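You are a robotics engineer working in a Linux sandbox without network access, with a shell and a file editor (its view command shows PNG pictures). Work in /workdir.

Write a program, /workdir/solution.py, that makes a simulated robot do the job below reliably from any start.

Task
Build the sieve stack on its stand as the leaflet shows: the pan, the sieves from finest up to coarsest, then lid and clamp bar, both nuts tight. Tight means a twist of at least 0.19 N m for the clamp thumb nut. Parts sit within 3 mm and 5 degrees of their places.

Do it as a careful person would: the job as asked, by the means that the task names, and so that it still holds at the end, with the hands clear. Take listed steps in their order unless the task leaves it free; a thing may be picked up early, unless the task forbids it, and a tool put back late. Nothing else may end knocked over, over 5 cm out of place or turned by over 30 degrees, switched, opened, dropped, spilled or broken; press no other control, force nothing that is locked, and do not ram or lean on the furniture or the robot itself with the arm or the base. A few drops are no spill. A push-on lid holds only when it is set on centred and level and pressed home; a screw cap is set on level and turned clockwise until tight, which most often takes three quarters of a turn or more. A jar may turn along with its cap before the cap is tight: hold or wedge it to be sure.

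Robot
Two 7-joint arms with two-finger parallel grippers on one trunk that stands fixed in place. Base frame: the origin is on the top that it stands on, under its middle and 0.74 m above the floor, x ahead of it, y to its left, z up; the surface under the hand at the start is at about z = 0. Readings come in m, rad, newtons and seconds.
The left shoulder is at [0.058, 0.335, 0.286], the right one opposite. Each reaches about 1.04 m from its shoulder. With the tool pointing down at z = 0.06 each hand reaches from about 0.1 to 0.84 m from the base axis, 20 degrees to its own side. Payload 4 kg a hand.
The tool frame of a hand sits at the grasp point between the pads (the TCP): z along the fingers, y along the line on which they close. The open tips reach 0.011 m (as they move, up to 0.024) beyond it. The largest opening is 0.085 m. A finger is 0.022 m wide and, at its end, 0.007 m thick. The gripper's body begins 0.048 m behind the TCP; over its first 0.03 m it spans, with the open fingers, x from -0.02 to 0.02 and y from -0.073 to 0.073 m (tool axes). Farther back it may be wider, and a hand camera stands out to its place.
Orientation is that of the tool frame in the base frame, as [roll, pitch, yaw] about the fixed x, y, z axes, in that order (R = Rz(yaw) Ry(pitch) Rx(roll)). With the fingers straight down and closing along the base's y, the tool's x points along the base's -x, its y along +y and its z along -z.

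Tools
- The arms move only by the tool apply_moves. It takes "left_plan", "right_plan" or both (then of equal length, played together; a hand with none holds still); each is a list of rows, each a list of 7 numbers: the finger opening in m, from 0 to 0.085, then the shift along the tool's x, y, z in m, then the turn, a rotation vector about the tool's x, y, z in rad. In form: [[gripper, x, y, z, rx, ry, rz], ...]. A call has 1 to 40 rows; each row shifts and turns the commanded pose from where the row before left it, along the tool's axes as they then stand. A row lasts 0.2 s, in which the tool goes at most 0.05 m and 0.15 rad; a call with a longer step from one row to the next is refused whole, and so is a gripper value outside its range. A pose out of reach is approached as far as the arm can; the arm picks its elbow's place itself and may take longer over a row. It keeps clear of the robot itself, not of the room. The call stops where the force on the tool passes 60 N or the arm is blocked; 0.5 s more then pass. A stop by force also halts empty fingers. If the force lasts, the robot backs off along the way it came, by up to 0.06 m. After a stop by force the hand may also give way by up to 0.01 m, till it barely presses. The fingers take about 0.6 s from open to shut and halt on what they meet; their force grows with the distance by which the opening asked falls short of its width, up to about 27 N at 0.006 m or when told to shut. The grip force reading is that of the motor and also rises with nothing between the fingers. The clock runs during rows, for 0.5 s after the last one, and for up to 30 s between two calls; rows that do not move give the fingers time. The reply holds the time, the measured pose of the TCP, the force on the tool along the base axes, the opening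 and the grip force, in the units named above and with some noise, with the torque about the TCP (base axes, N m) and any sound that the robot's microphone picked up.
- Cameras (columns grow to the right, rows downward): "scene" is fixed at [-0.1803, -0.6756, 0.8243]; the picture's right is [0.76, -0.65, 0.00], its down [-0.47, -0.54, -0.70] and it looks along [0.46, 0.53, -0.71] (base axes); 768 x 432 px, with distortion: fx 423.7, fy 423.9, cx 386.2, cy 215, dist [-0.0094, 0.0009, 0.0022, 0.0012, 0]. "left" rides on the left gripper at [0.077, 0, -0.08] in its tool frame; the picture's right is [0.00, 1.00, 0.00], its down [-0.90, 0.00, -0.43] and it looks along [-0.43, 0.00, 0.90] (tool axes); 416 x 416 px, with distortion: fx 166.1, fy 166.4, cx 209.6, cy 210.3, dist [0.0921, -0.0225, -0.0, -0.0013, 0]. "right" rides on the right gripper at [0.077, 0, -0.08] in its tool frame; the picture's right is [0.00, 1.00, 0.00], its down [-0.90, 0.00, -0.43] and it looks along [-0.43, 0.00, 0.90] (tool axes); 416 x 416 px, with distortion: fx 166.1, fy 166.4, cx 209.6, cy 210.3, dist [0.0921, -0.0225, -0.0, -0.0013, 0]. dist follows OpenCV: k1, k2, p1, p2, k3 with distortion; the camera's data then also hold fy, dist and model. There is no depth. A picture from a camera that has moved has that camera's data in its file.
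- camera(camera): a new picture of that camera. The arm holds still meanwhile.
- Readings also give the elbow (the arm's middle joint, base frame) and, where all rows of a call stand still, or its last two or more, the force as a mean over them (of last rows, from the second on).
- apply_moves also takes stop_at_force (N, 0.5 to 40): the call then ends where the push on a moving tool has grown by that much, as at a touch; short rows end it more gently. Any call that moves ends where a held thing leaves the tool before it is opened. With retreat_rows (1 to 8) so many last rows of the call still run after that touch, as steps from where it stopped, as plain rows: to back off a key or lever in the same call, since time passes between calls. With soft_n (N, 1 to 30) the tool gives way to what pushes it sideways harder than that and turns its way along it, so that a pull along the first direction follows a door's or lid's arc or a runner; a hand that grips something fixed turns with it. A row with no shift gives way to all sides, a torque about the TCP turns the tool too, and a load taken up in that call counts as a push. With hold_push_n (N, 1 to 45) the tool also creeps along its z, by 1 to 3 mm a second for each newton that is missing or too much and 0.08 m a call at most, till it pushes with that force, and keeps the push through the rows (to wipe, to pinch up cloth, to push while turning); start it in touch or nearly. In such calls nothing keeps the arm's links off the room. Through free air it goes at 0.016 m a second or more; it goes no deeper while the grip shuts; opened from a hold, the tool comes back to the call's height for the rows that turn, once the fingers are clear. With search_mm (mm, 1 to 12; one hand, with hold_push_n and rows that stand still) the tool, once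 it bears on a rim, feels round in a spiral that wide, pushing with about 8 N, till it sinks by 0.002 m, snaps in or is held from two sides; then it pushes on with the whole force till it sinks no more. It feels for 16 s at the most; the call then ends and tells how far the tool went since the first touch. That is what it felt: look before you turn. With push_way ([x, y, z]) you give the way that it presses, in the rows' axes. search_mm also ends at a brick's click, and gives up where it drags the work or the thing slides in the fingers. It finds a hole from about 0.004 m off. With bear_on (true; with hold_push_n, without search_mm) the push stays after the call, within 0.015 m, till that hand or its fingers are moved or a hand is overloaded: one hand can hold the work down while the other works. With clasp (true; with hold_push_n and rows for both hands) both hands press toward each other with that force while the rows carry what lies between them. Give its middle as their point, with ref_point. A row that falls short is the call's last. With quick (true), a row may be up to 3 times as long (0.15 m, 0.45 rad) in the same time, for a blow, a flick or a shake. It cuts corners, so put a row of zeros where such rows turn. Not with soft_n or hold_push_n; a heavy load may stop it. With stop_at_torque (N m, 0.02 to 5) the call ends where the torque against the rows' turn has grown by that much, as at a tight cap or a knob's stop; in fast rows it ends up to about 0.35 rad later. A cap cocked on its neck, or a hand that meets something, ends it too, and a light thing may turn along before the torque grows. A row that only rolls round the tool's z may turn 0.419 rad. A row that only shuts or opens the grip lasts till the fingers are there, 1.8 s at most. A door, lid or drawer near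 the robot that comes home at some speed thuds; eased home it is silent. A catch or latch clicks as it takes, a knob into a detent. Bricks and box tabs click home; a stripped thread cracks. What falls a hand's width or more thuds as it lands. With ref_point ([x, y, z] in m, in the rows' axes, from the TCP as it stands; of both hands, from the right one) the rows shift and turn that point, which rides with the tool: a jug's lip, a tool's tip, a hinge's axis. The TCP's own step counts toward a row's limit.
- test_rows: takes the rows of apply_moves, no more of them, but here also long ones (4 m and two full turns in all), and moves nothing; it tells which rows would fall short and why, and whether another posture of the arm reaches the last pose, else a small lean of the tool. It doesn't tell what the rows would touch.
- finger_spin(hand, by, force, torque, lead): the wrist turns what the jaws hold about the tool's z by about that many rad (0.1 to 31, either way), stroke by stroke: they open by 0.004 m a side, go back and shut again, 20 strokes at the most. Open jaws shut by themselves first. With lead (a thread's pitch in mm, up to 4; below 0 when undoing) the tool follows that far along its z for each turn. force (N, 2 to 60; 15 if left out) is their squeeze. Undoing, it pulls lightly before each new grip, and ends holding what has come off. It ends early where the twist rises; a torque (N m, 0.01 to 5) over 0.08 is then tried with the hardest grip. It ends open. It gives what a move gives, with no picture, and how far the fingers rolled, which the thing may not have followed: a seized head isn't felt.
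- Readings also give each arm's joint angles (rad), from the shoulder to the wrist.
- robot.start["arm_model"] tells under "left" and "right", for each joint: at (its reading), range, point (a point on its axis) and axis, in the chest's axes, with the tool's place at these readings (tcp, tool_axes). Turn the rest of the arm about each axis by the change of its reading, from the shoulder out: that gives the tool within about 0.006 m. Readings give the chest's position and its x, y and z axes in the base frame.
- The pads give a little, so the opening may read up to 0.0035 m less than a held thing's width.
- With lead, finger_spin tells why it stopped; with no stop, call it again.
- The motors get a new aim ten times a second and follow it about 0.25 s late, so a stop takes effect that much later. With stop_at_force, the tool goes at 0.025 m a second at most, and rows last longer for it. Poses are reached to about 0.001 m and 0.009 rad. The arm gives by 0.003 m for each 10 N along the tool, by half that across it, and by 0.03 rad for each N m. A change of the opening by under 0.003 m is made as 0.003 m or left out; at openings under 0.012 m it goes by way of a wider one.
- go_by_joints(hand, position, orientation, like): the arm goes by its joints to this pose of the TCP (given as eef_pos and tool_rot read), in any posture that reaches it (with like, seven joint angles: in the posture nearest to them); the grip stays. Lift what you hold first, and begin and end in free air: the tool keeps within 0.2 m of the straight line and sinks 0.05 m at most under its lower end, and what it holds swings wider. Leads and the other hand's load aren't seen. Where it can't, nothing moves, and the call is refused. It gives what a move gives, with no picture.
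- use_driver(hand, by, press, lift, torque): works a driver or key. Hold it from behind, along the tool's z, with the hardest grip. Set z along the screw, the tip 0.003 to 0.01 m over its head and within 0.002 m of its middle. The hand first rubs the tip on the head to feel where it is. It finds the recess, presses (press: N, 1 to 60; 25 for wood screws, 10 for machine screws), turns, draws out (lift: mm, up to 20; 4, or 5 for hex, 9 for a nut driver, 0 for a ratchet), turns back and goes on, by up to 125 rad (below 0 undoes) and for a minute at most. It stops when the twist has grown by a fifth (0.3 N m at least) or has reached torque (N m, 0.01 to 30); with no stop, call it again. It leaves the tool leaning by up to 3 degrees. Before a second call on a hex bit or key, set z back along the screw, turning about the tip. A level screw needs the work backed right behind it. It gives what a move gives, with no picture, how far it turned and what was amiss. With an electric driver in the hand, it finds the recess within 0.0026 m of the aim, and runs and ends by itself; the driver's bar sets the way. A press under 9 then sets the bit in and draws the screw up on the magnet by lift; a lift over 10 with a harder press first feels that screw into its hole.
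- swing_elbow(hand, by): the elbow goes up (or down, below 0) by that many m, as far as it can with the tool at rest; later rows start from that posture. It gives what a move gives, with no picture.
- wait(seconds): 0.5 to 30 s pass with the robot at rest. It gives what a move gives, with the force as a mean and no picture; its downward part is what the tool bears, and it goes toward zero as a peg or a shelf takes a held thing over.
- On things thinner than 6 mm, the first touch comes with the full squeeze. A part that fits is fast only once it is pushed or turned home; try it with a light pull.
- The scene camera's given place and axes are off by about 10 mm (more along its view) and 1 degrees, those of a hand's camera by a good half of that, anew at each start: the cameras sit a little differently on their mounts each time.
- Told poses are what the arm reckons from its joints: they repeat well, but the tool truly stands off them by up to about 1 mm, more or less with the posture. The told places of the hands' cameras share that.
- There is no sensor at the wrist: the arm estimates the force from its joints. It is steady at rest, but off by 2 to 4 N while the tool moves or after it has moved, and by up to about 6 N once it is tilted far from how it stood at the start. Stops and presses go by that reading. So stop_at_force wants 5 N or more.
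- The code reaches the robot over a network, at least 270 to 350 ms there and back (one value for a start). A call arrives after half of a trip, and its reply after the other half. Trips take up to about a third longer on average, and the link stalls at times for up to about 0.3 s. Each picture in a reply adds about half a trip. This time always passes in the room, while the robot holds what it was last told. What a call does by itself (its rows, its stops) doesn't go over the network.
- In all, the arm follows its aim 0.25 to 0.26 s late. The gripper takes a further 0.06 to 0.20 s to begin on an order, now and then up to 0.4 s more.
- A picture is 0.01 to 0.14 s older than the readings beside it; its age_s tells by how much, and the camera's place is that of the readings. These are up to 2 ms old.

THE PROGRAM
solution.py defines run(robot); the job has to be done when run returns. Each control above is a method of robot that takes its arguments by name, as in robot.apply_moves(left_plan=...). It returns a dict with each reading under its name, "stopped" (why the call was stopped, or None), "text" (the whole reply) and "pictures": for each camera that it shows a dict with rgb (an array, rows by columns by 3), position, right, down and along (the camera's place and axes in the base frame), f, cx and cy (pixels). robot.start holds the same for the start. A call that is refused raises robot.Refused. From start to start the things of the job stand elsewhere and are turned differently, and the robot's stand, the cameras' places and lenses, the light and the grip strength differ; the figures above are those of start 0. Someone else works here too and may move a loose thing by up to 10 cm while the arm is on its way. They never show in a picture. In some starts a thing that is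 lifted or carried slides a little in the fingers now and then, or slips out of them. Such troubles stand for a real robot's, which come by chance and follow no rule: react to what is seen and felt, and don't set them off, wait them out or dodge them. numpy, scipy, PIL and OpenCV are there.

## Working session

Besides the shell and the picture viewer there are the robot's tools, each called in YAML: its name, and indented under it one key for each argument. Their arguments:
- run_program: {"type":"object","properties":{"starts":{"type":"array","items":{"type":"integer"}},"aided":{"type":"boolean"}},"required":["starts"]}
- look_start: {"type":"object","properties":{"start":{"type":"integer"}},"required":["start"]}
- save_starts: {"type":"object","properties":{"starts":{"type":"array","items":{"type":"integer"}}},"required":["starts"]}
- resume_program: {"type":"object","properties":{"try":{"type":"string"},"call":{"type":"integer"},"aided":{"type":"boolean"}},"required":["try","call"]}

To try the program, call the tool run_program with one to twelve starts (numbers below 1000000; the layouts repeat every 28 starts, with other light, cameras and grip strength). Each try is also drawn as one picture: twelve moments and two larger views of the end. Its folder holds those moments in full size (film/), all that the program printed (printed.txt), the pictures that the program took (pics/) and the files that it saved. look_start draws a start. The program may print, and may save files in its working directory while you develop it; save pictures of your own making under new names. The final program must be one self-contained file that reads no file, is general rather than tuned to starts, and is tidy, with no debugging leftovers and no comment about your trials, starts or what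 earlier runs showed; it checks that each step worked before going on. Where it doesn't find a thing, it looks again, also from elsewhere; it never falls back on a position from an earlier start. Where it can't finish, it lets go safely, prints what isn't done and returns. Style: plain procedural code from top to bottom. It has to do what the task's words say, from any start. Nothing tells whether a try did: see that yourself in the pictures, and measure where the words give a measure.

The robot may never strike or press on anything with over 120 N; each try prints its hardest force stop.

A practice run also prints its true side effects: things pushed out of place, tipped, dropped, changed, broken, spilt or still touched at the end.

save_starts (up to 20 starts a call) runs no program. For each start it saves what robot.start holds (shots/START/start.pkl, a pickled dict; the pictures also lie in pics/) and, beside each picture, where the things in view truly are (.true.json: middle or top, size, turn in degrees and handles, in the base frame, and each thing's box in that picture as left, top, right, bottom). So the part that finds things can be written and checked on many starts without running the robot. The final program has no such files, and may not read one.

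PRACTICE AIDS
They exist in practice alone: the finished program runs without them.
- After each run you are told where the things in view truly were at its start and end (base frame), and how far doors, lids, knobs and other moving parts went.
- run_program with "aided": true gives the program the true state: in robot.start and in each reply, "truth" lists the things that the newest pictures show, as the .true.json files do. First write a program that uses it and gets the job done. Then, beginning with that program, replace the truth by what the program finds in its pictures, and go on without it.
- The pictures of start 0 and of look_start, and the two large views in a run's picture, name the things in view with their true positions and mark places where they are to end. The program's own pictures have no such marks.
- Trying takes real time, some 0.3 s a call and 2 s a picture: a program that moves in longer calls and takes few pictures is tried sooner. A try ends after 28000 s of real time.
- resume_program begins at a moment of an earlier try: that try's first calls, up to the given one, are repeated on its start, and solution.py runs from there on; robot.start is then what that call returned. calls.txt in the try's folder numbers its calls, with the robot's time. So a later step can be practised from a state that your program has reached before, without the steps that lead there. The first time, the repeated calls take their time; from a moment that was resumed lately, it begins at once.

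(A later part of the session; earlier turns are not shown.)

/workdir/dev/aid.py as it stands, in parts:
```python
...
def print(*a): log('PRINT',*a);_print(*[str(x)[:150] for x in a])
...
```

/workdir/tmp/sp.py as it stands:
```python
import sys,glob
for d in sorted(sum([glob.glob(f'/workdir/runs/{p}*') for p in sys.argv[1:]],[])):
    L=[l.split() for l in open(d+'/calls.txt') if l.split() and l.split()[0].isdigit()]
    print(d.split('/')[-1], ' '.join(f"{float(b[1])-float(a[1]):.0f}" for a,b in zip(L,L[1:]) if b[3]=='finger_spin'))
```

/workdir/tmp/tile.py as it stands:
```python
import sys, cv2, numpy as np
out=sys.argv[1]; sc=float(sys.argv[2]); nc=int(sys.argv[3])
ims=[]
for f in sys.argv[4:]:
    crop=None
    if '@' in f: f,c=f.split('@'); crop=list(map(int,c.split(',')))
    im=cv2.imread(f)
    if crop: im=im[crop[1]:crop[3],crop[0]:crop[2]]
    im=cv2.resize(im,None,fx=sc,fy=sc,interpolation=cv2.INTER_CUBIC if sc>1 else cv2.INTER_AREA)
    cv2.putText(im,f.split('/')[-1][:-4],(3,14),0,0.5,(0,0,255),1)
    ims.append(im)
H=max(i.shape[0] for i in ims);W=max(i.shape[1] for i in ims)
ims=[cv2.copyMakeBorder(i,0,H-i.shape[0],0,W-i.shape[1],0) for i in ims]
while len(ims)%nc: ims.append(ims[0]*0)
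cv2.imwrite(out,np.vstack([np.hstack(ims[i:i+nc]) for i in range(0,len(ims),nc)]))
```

run_program:
  starts: [1018,1020,1021,1022,1023,1025,1027,1047]
  aided: false

```text
start 1018: the program ran to its end; ended at 1875 s after 815 calls; force stops 0; side effects: none; picture: runs/039_start1018/film.png
truly, at the start (base frame, m): sieve stand middle [0.42, -0.022, 0.117], turned 91.0 degrees; receiver pan middle [0.26, -0.529, 0.014], turned 161.0 degrees; small test sieve middle [0.156, 0.159, 0.014], turned -31.0 degrees; small test sieve middle [0.403, -0.362, 0.014], turned -114.0 degrees; small test sieve middle [0.186, 0.34, 0.014], turned 6.0 degrees; small test sieve middle [0.25, -0.198, 0.014], turned -90.0 degrees; small test sieve middle [0.511, 0.316, 0.014], turned -105.0 degrees; small test sieve middle [0.204, -0.36, 0.014], turned 64.0 degrees; small test sieve middle [0.369, 0.227, 0.014], turned 82.0 degrees; small test sieve middle [0.429, -0.209, 0.014], turned -93.0 degrees; sieve lid middle [0.257, 0.504, 0.016], turned -97.0 degrees; clamp bar middle [0.306, -0.006, 0.006], turned -89.0 degrees; clamp thumb nut middle [0.174, -0.001, 0.008], turned 79.0 degrees; clamp thumb nut middle [0.223, -0.098, 0.008], turned -166.0 degrees; leaflet middle [0.652, -0.281, 0.133], turned -81.0 degrees
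truly, at the end (base frame, m): sieve stand middle [0.42, -0.022, 0.117], turned 91.0 degrees; receiver pan middle [0.42, -0.022, 0.027], turned 154.0 degrees; small test sieve middle [0.421, -0.021, 0.047], turned -26.0 degrees; small test sieve middle [0.42, -0.022, 0.067], turned 18.0 degrees; small test sieve middle [0.42, -0.022, 0.087], turned 7.0 degrees; small test sieve middle [0.421, -0.022, 0.107], turned -116.0 degrees; small test sieve middle [0.42, -0.023, 0.127], turned 171.0 degrees; small test sieve middle [0.42, -0.023, 0.147], turned 17.0 degrees; small test sieve middle [0.42, -0.023, 0.167], turned 2.0 degrees; small test sieve middle [0.421, -0.022, 0.187], turned -82.0 degrees; sieve lid middle [0.42, -0.022, 0.209], turned -168.0 degrees; clamp bar middle [0.42, -0.022, 0.208], turned -88.0 degrees; clamp thumb nut middle [0.418, 0.066, 0.222], turned -82.0 degrees; clamp thumb nut middle [0.422, -0.11, 0.222], turned 131.0 degrees
The stack is built and both nuts are tight.

start 1020: the program ran to its end; ended at 1685 s after 707 calls; force stops 0; side effects: none; picture: runs/039_start1020/film.png
truly, at the start (base frame, m): sieve stand middle [0.407, -0.009, 0.117], turned -93.0 degrees; receiver pan middle [0.177, -0.5, 0.014], turned -156.0 degrees; small test sieve middle [0.132, 0.138, 0.014], turned 166.0 degrees; small test sieve middle [0.419, -0.354, 0.014], turned -111.0 degrees; small test sieve middle [0.195, 0.305, 0.014], turned -92.0 degrees; small test sieve middle [0.071, -0.181, 0.014], turned 87.0 degrees; small test sieve middle [0.468, 0.442, 0.014], turned 115.0 degrees; small test sieve middle [0.269, -0.35, 0.014], turned -92.0 degrees; small test sieve middle [0.479, 0.209, 0.014], turned -99.0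 degrees; small test sieve middle [0.403, -0.206, 0.014], turned -84.0 degrees; sieve lid middle [0.2, 0.46, 0.016], turned 129.0 degrees; clamp bar middle [0.27, -0.064, 0.006], turned -80.0 degrees; clamp thumb nut middle [0.275, 0.2, 0.008], turned -58.0 degrees; clamp thumb nut middle [0.17, -0.313, 0.008], turned -147.0 degrees; leaflet middle [0.65, -0.201, 0.133], turned -82.0 degrees
truly, at the end (base frame, m): sieve stand middle [0.407, -0.009, 0.117], turned -93.0 degrees; receiver pan middle [0.408, -0.009, 0.027], turned -131.0 degrees; small test sieve middle [0.407, -0.008, 0.047], turned 159.0 degrees; small test sieve middle [0.407, -0.008, 0.067], turned 19.0 degrees; small test sieve middle [0.408, -0.009, 0.087], turned 171.0 degrees; small test sieve middle [0.408, -0.009, 0.107], turned 179.0 degrees; small test sieve middle [0.408, -0.009, 0.127], turned -2.0 degrees; small test sieve middle [0.408, -0.009, 0.147], turned -49.0 degrees; small test sieve middle [0.408, -0.009, 0.167], turned -153.0 degrees; small test sieve middle [0.407, -0.009, 0.187], turned -96.0 degrees; sieve lid middle [0.407, -0.009, 0.209], turned 142.0 degrees; clamp bar middle [0.407, -0.009, 0.208], turned -92.0 degrees; clamp thumb nut middle [0.403, -0.097, 0.222], turned 180.0 degrees; clamp thumb nut middle [0.412, 0.079, 0.222], turned 34.0 degrees
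The stack is built and both nuts are tight.

start 1021: the program ran to its end; ended at 2208 s after 947 calls; force stops 0; side effects: none; picture: runs/039_start1021/film.png
truly, at the start (base frame, m): sieve stand middle [0.413, -0.215, 0.117], turned -90.0 degrees; receiver pan middle [0.188, -0.726, 0.014], turned -73.0 degrees; small test sieve middle [0.126, -0.102, 0.014], turned 153.0 degrees; small test sieve middle [0.436, -0.57, 0.014], turned -66.0 degrees; small test sieve middle [0.153, 0.079, 0.014], turned 110.0 degrees; small test sieve middle [0.197, -0.434, 0.014], turned 97.0 degrees; small test sieve middle [0.39, 0.244, 0.014], turned -91.0 degrees; small test sieve middle [0.282, -0.575, 0.014], turned -103.0 degrees; small test sieve middle [0.503, 0.043, 0.014], turned -155.0 degrees; small test sieve middle [0.443, -0.395, 0.014], turned -89.0 degrees; sieve lid middle [0.221, 0.267, 0.016], turned -48.0 degrees; clamp bar middle [0.293, -0.289, 0.006], turned -90.0 degrees; clamp thumb nut middle [0.2, -0.318, 0.008], turned -66.0 degrees; clamp thumb nut middle [0.124, -0.215, 0.008], turned -61.0 degrees; leaflet middle [0.629, -0.385, 0.133], turned -91.0 degrees
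truly, at the end (base frame, m): sieve stand middle [0.413, -0.215, 0.117], turned -90.0 degrees; receiver pan middle [0.413, -0.215, 0.027], turned 79.0 degrees; small test sieve middle [0.413, -0.215, 0.047], turned -44.0 degrees; small test sieve middle [0.413, -0.215, 0.067], turned -10.0 degrees; small test sieve middle [0.413, -0.215, 0.087], turned -53.0 degrees; small test sieve middle [0.413, -0.215, 0.107], turned -12.0 degrees; small test sieve middle [0.413, -0.215, 0.127], turned -109.0 degrees; small test sieve middle [0.413, -0.214, 0.147], turned 48.0 degrees; small test sieve middle [0.413, -0.215, 0.167], turned -149.0 degrees; small test sieve middle [0.414, -0.215, 0.187], turned -107.0 degrees; sieve lid middle [0.414, -0.215, 0.209], turned -108.0 degrees; clamp bar middle [0.413, -0.215, 0.208], turned -90.0 degrees; clamp thumb nut middle [0.413, -0.127, 0.222], turned 139.0 degrees; clamp thumb nut middle [0.412, -0.303, 0.222], turned -18.0 degrees
the second nut slipped out of the fingers; trying again
the second nut slipped out of the fingers; trying again
The stack is built and both nuts are tight.

start 1022: the program ran to its end; ended at 1791 s after 870 calls; force stops 0; side effects: none; picture: runs/039_start1022/film.png
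truly, at the start (base frame, m): sieve stand middle [0.45, 0.222, 0.117], turned 2.0 degrees; receiver pan middle [0.416, -0.336, 0.014], turned -2.0 degrees; small test sieve middle [0.238, 0.297, 0.014], turned -178.0 degrees; small test sieve middle [0.42, -0.172, 0.014], turned 174.0 degrees; small test sieve middle [0.137, 0.563, 0.014], turned -108.0 degrees; small test sieve middle [0.244, 0.017, 0.014], turned -106.0 degrees; small test sieve middle [0.5, 0.546, 0.014], turned -76.0 degrees; small test sieve middle [0.262, -0.175, 0.014], turned -121.0 degrees; small test sieve middle [0.376, 0.367, 0.014], turned -92.0 degrees; small test sieve middle [0.467, 0.071, 0.014], turned -93.0 degrees; sieve lid middle [0.284, 0.662, 0.016], turned -3.0 degrees; clamp thumb nut middle [0.265, 0.157, 0.008], turned -33.0 degrees; clamp thumb nut middle [0.176, 0.148, 0.008], turned 146.0 degrees; leaflet middle [0.643, -0.129, 0.133], turned -92.0 degrees
truly, at the end (base frame, m): sieve stand middle [0.45, 0.222, 0.117], turned 2.0 degrees; receiver pan middle [0.45, 0.222, 0.027], turned -159.0 degrees; small test sieve middle [0.45, 0.222, 0.047], turned 99.0 degrees; small test sieve middle [0.45, 0.221, 0.067], turned 180.0 degrees; small test sieve middle [0.45, 0.222, 0.087], turned -80.0 degrees; small test sieve middle [0.45, 0.221, 0.107], turned -47.0 degrees; small test sieve middle [0.45, 0.222, 0.127], turned -98.0 degrees; small test sieve middle [0.45, 0.222, 0.147], turned -59.0 degrees; small test sieve middle [0.45, 0.221, 0.167], turned -71.0 degrees; small test sieve middle [0.449, 0.221, 0.187], turned -67.0 degrees; sieve lid middle [0.45, 0.222, 0.209], turned -76.0 degrees; clamp bar middle [0.45, 0.222, 0.208], turned -177.0 degrees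; clamp thumb nut middle [0.362, 0.219, 0.222], turned 154.0 degrees; clamp thumb nut middle [0.538, 0.225, 0.222], turned 113.0 degrees
the pan slipped out of the fingers; trying again
the blue slipped out of the fingers; trying again
the bar slipped out of the fingers; trying again
The stack is built and both nuts are tight.

start 1023: the program ran to its end; ended at 1665 s after 788 calls; force stops 0; side effects: none; picture: runs/039_start1023/film.png
truly, at the start (base frame, m): sieve stand middle [0.407, -0.002, 0.117], turned -87.0 degrees; receiver pan middle [0.354, -0.488, 0.014], turned 164.0 degrees; small test sieve middle [0.23, 0.181, 0.014], turned -87.0 degrees; small test sieve middle [0.4, -0.333, 0.014], turned -76.0 degrees; small test sieve middle [0.201, 0.314, 0.014], turned -83.0 degrees; small test sieve middle [0.18, -0.035, 0.014], turned -112.0 degrees; small test sieve middle [0.461, 0.335, 0.014], turned -73.0 degrees; small test sieve middle [0.197, -0.39, 0.014], turned -17.0 degrees; small test sieve middle [0.386, 0.191, 0.014], turned -90.0 degrees; small test sieve middle [0.416, -0.182, 0.014], turned -91.0 degrees; sieve lid middle [0.232, 0.501, 0.016], turned 69.0 degrees; clamp bar middle [0.289, -0.023, 0.006], turned -89.0 degrees; clamp thumb nut middle [0.235, 0.077, 0.008], turned -25.0 degrees; clamp thumb nut middle [0.134, -0.153, 0.008], turned 19.0 degrees; leaflet middle [0.615, -0.204, 0.133], turned -87.0 degrees
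truly, at the end (base frame, m): sieve stand middle [0.407, -0.002, 0.117], turned -87.0 degrees; receiver pan middle [0.408, -0.002, 0.027], turned -59.0 degrees; small test sieve middle [0.407, -0.002, 0.047], turned -58.0 degrees; small test sieve middle [0.407, -0.002, 0.067], turned -2.0 degrees; small test sieve middle [0.407, -0.001, 0.087], turned -174.0 degrees; small test sieve middle [0.407, -0.002, 0.107], turned -22.0 degrees; small test sieve middle [0.407, -0.002, 0.147], turned 121.0 degrees; small test sieve middle [0.407, -0.002, 0.187], turned -51.0 degrees; sieve lid middle [0.408, -0.002, 0.209], turned 72.0 degrees; clamp bar middle [0.408, -0.001, 0.208], turned 93.0 degrees; clamp thumb nut middle [0.403, 0.086, 0.222], turned -171.0 degrees
the red isn't where it was seen; trying again
The stack is built and both nuts are tight.

start 1025: the program ran to its end; ended at 1643 s after 703 calls; force stops 0; side effects: none; picture: runs/039_start1025/film.png
truly, at the start (base frame, m): sieve stand middle [0.397, -0.059, 0.117], turned -94.0 degrees; receiver pan middle [0.171, -0.556, 0.014], turned -56.0 degrees; small test sieve middle [0.238, 0.166, 0.014], turned 58.0 degrees; small test sieve middle [0.443, -0.405, 0.014], turned -85.0 degrees; small test sieve middle [0.198, 0.345, 0.014], turned -84.0 degrees; small test sieve middle [0.529, 0.276, 0.014], turned 151.0 degrees; small test sieve middle [0.257, -0.371, 0.014], turned -93.0 degrees; small test sieve middle [0.395, 0.126, 0.014], turned -89.0 degrees; small test sieve middle [0.412, -0.253, 0.014], turned -107.0 degrees; sieve lid middle [0.417, 0.449, 0.016], turned 156.0 degrees; clamp bar middle [0.262, -0.041, 0.006], turned -83.0 degrees; clamp thumb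 nut middle [0.14, 0.027, 0.008], turned -109.0 degrees; clamp thumb nut middle [0.239, -0.183, 0.008], turned -67.0 degrees; leaflet middle [0.66, -0.34, 0.133], turned -97.0 degrees
truly, at the end (base frame, m): sieve stand middle [0.397, -0.059, 0.117], turned -94.0 degrees; receiver pan middle [0.398, -0.059, 0.027], turned -38.0 degrees; small test sieve middle [0.399, -0.059, 0.047], turned 72.0 degrees; small test sieve middle [0.399, -0.06, 0.067], turned 20.0 degrees; small test sieve middle [0.398, -0.06, 0.087], turned -69.0 degrees; small test sieve middle [0.398, -0.059, 0.107], turned -30.0 degrees; small test sieve middle [0.398, -0.058, 0.127], turned 70.0 degrees; small test sieve middle [0.398, -0.058, 0.147], turned -163.0 degrees; small test sieve middle [0.398, -0.059, 0.167], turned -129.0 degrees; small test sieve middle [0.398, -0.058, 0.187], turned -117.0 degrees; sieve lid middle [0.397, -0.058, 0.209], turned 93.0 degrees; clamp bar middle [0.397, -0.059, 0.208], turned -94.0 degrees; clamp thumb nut middle [0.391, -0.147, 0.222], turned 61.0 degrees; clamp thumb nut middle [0.404, 0.029, 0.222], turned 154.0 degrees
The stack is built and both nuts are tight.

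start 1027: the program ran to its end; ended at 1569 s after 687 calls; force stops 0; side effects: none; picture: runs/039_start1027/film.png
truly, at the start (base frame, m): sieve stand middle [0.418, 0.001, 0.117], turned -90.0 degrees; receiver pan middle [0.414, -0.494, 0.014], turned -142.0 degrees; small test sieve middle [0.258, 0.18, 0.014], turned -92.0 degrees; small test sieve middle [0.4, -0.326, 0.014], turned -85.0 degrees; small test sieve middle [0.292, 0.315, 0.014], turned -101.0 degrees; small test sieve middle [0.12, -0.13, 0.014], turned 21.0 degrees; small test sieve middle [0.469, 0.331, 0.014], turned -173.0 degrees; small test sieve middle [0.207, -0.33, 0.014], turned 12.0 degrees; small test sieve middle [0.39, 0.178, 0.014], turned -90.0 degrees; small test sieve middle [0.392, -0.193, 0.014], turned -94.0 degrees; sieve lid middle [0.295, 0.46, 0.016], turned 2.0 degrees; clamp bar middle [0.246, 0.001, 0.006], turned -91.0 degrees; clamp thumb nut middle [0.293, -0.188, 0.008], turned -96.0 degrees; clamp thumb nut middle [0.119, 0.021, 0.008], turned -172.0 degrees; leaflet middle [0.644, -0.274, 0.133], turned -78.0 degrees
truly, at the end (base frame, m): sieve stand middle [0.418, 0.001, 0.117], turned -91.0 degrees; receiver pan middle [0.418, 0.001, 0.027], turned -36.0 degrees; small test sieve middle [0.419, 0.001, 0.047], turned -59.0 degrees; small test sieve middle [0.419, 0.002, 0.067], turned -66.0 degrees; small test sieve middle [0.419, 0.001, 0.087], turned -82.0 degrees; small test sieve middle [0.419, 0.001, 0.107], turned 153.0 degrees; small test sieve middle [0.419, 0.001, 0.127], turned 85.0 degrees; small test sieve middle [0.419, 0.001, 0.147], turned -2.0 degrees; small test sieve middle [0.419, 0.002, 0.167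], turned -150.0 degrees; small test sieve middle [0.419, 0.002, 0.187], turned -103.0 degrees; sieve lid middle [0.418, 0.002, 0.209], turned -74.0 degrees; clamp bar middle [0.418, 0.002, 0.208], turned -90.0 degrees; clamp thumb nut middle [0.419, 0.089, 0.222], turned 124.0 degrees; clamp thumb nut middle [0.418, -0.087, 0.222], turned 133.0 degrees
The stack is built and both nuts are tight.

start 1047: the program ran to its end; ended at 1795 s after 906 calls; force stops 0; side effects: none; picture: runs/039_start1047/film.png
truly, at the start (base frame, m): sieve stand middle [0.461, 0.07, 0.117], turned 4.0 degrees; receiver pan middle [0.96, -0.066, 0.014], turned -148.0 degrees; small test sieve middle [0.386, -0.218, 0.014], turned 173.0 degrees; small test sieve middle [0.782, 0.018, 0.014], turned -12.0 degrees; small test sieve middle [0.066, -0.152, 0.014], turned -56.0 degrees; small test sieve middle [0.553, -0.23, 0.014], turned -179.0 degrees; small test sieve middle [0.127, 0.023, 0.014], turned 4.0 degrees; small test sieve middle [0.736, -0.181, 0.014], turned 114.0 degrees; small test sieve middle [0.262, 0.038, 0.014], turned 3.0 degrees; small test sieve middle [0.648, 0.04, 0.014], turned 0.0 degrees; sieve lid middle [-0.018, 0.163, 0.016], turned -109.0 degrees; clamp bar middle [0.469, -0.048, 0.006], turned -3.0 degrees; clamp thumb nut middle [0.231, -0.232, 0.008], turned -32.0 degrees; clamp thumb nut middle [0.274, -0.161, 0.008], turned -110.0 degrees; leaflet middle [0.808, 0.266, 0.133], turned 3.0 degrees
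truly, at the end (base frame, m): sieve stand middle [0.461, 0.07, 0.117], turned 4.0 degrees; receiver pan middle [0.462, 0.07, 0.027], turned -148.0 degrees; small test sieve middle [0.462, 0.07, 0.047], turned -128.0 degrees; small test sieve middle [0.461, 0.07, 0.067], turned -22.0 degrees; small test sieve middle [0.462, 0.07, 0.087], turned 34.0 degrees; small test sieve middle [0.461, 0.07, 0.107], turned -51.0 degrees; small test sieve middle [0.462, 0.07, 0.127], turned 138.0 degrees; small test sieve middle [0.462, 0.07, 0.147], turned 133.0 degrees; small test sieve middle [0.462, 0.07, 0.167], turned 30.0 degrees; small test sieve middle [0.462, 0.07, 0.187], turned 26.0 degrees; sieve lid middle [0.461, 0.07, 0.209], turned -165.0 degrees; clamp bar middle [0.462, 0.07, 0.208], turned -176.0 degrees; clamp thumb nut middle [0.549, 0.076, 0.222], turned -161.0 degrees; clamp thumb nut middle [0.374, 0.064, 0.222], turned 176.0 degrees
the pan doesn't go in; trying again
The stack is built and both nuts are tight.
```

```bash
cd /workdir
python tmp/tile.py tmp/o.png 0.75 4 $(ls runs/039_start1023/pics/*.png | tail -12)
python - <<'EOF'
import json,glob
fs=sorted(glob.glob('runs/039_start1047/pics/*.json'))
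o=[]
for f in fs[25:110]:
    p=json.load(open(f))['position'];o.append(f"{f.split('/')[-1][:-5]} {p[0]:.2f},{p[1]:.2f},{p[2]:.3f}")
print('; '.join(o))
EOF
python tmp/sp.py 039
```

```text
096_right 0.40,-0.22,0.180; 099_right 0.49,-0.19,0.179; 101_right 0.40,-0.22,0.179; 105_right 0.50,-0.04,0.380; 110_right 0.45,0.07,0.375; 113_right 0.55,0.08,0.364; 115_right 0.37,0.06,0.364; 122_right 0.92,-0.03,0.217; 124_right 0.92,-0.03,0.175; 128_right 0.92,-0.03,0.147; 134_right 0.45,0.07,0.405; 138_right 0.46,0.12,0.411; 141_right 0.46,0.13,0.167; 144_right 0.46,0.13,0.167; 146_right 0.46,0.13,0.160; 148_right 0.46,0.13,0.168; 150_right 0.45,0.13,0.164; 152_right 0.45,0.13,0.163; 154_right 0.45,0.13,0.163; 156_right 0.45,0.13,0.158; 159_right 0.45,0.13,0.166; 161_right 0.45,0.13,0.161; 163_right 0.45,0.13,0.161; 165_right 0.45,0.12,0.160; 167_right 0.45,0.13,0.158; 169_right 0.45,0.12,0.166; 171_right 0.45,0.13,0.161; 173_right 0.45,0.13,0.158; 176_right 0.45,0.13,0.166; 178_right 0.44,0.12,0.162; 180_right 0.45,0.13,0.162; 182_right 0.45,0.13,0.161; 184_right 0.45,0.13,0.158; 186_right 0.45,0.12,0.165; 188_right 0.44,0.12,0.162; 190_right 0.44,0.12,0.161; 192_right 0.44,0.12,0.162; 195_right 0.44,0.12,0.157; 197_right 0.44,0.12,0.165; 199_right 0.44,0.12,0.161; 201_right 0.44,0.12,0.161; 203_right 0.44,0.12,0.161; 205_right 0.44,0.12,0.157; 207_right 0.44,0.12,0.165; 209_right 0.45,0.12,0.162; 211_right 0.45,0.12,0.161; 214_right 0.45,0.12,0.162; 216_right 0.45,0.12,0.157; 218_right 0.45,0.12,0.164; 220_right 0.45,0.12,0.161; 222_right 0.45,0.12,0.160; 224_right 0.45,0.12,0.161; 226_right 0.45,0.12,0.157; 228_right 0.45,0.12,0.165; 230_right 0.45,0.13,0.160; 233_right 0.45,0.13,0.158; 235_right 0.45,0.13,0.167; 237_right 0.44,0.13,0.159; 239_right 0.44,0.13,0.158; 241_right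 0.44,0.13,0.167; 243_right 0.44,0.13,0.160; 245_right 0.44,0.13,0.157; 247_right 0.44,0.13,0.165; 249_right 0.44,0.12,0.161; 251_right 0.44,0.12,0.157; 254_right 0.44,0.12,0.165; 256_right 0.44,0.12,0.161; 258_right 0.44,0.12,0.160; 260_right 0.44,0.12,0.161; 262_right 0.44,0.12,0.156; 264_right 0.44,0.12,0.165; 266_right 0.44,0.12,0.161; 268_right 0.44,0.12,0.160; 270_right 0.44,0.12,0.156; 272_right 0.44,0.12,0.164; 275_right 0.45,0.12,0.161; 277_right 0.45,0.12,0.161; 279_right 0.45,0.12,0.161; 281_right 0.45,0.12,0.156; 286_right 0.42,0.28,0.217; 299_left 0.42,0.09,0.503; 303_left 0.45,0.07,0.374; 305_left 0.55,0.07,0.364; 307_left 0.37,0.07,0.364; 312_left 0.54,0.29,0.185
039_start1018 50 49 49 8 48 49 48 39 24 14 25 22 14 41 14 22 53 13
039_start1020 49 49 49 8 52 52 52 32 35 13 13 40
039_start1021 52 52 52 8 58 49 58 47 14 42 14 12 24 24 14
039_start1022 49 58 49 8 49 49 49 29 30 13 12
039_start1023 49 49 49 8 49 49 49 29 35 12 12 12
039_start1025 49 49 49 8 48 49 49 60 13 30 13 22 30
039_start1027 49 49 49 8 49 49 49 28 45 14 13
039_start1047 49 49 49 8 50 49 49 29 18 14 15
```

View /workdir/tmp/o.png

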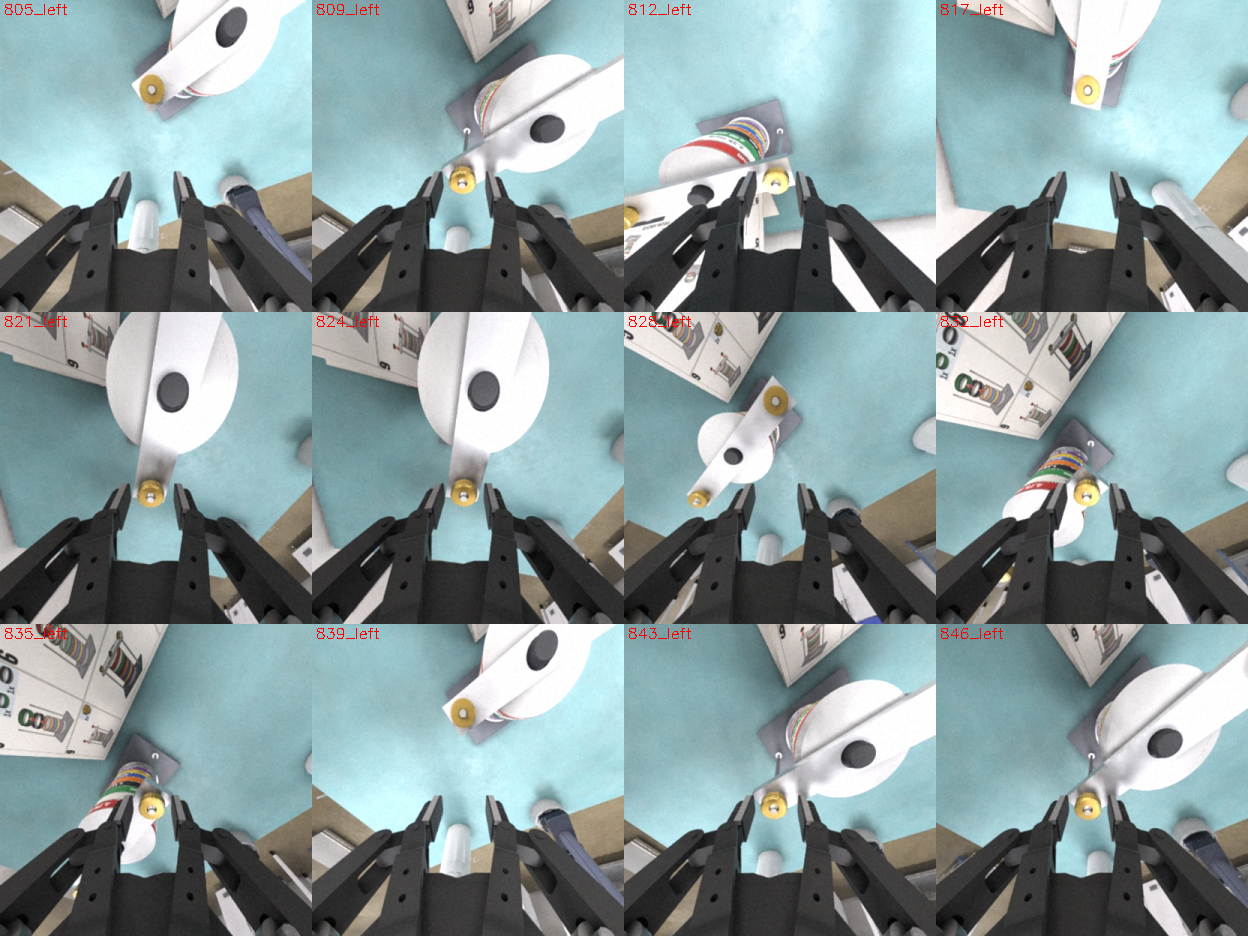

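```bash
cd /workdir; for d in runs/038_* runs/039_*; do cmp -s solution.py $d/solution.py && echo -n "same " || echo -n "DIFF:$d "; done; echo; grep -c -i "truth\|pickle\|open(" solution.py; python -m py_compile solution.py && echo compiles; cat runs/038_*/printed.txt runs/039_*/printed.txt | sort | uniq -c | sort -rn | head -20
```

```text
same same same same same same same same same same same same same same same same 
0
compiles
     16 The stack is built and both nuts are tight.
      2 the second nut slipped out of the fingers; trying again
      2 the red slipped out of the fingers; trying again
      1 the red isn't where it was seen; trying again
      1 the purple isn't where it was seen; trying again
      1 the pan slipped out of the fingers; trying again
      1 the pan doesn't go in; trying again
      1 the green isn't where it was seen; trying again
      1 the blue slipped out of the fingers; trying again
      1 the bar slipped out of the fingers; trying again
      1 no way to bring the black to the stand; trying again
```

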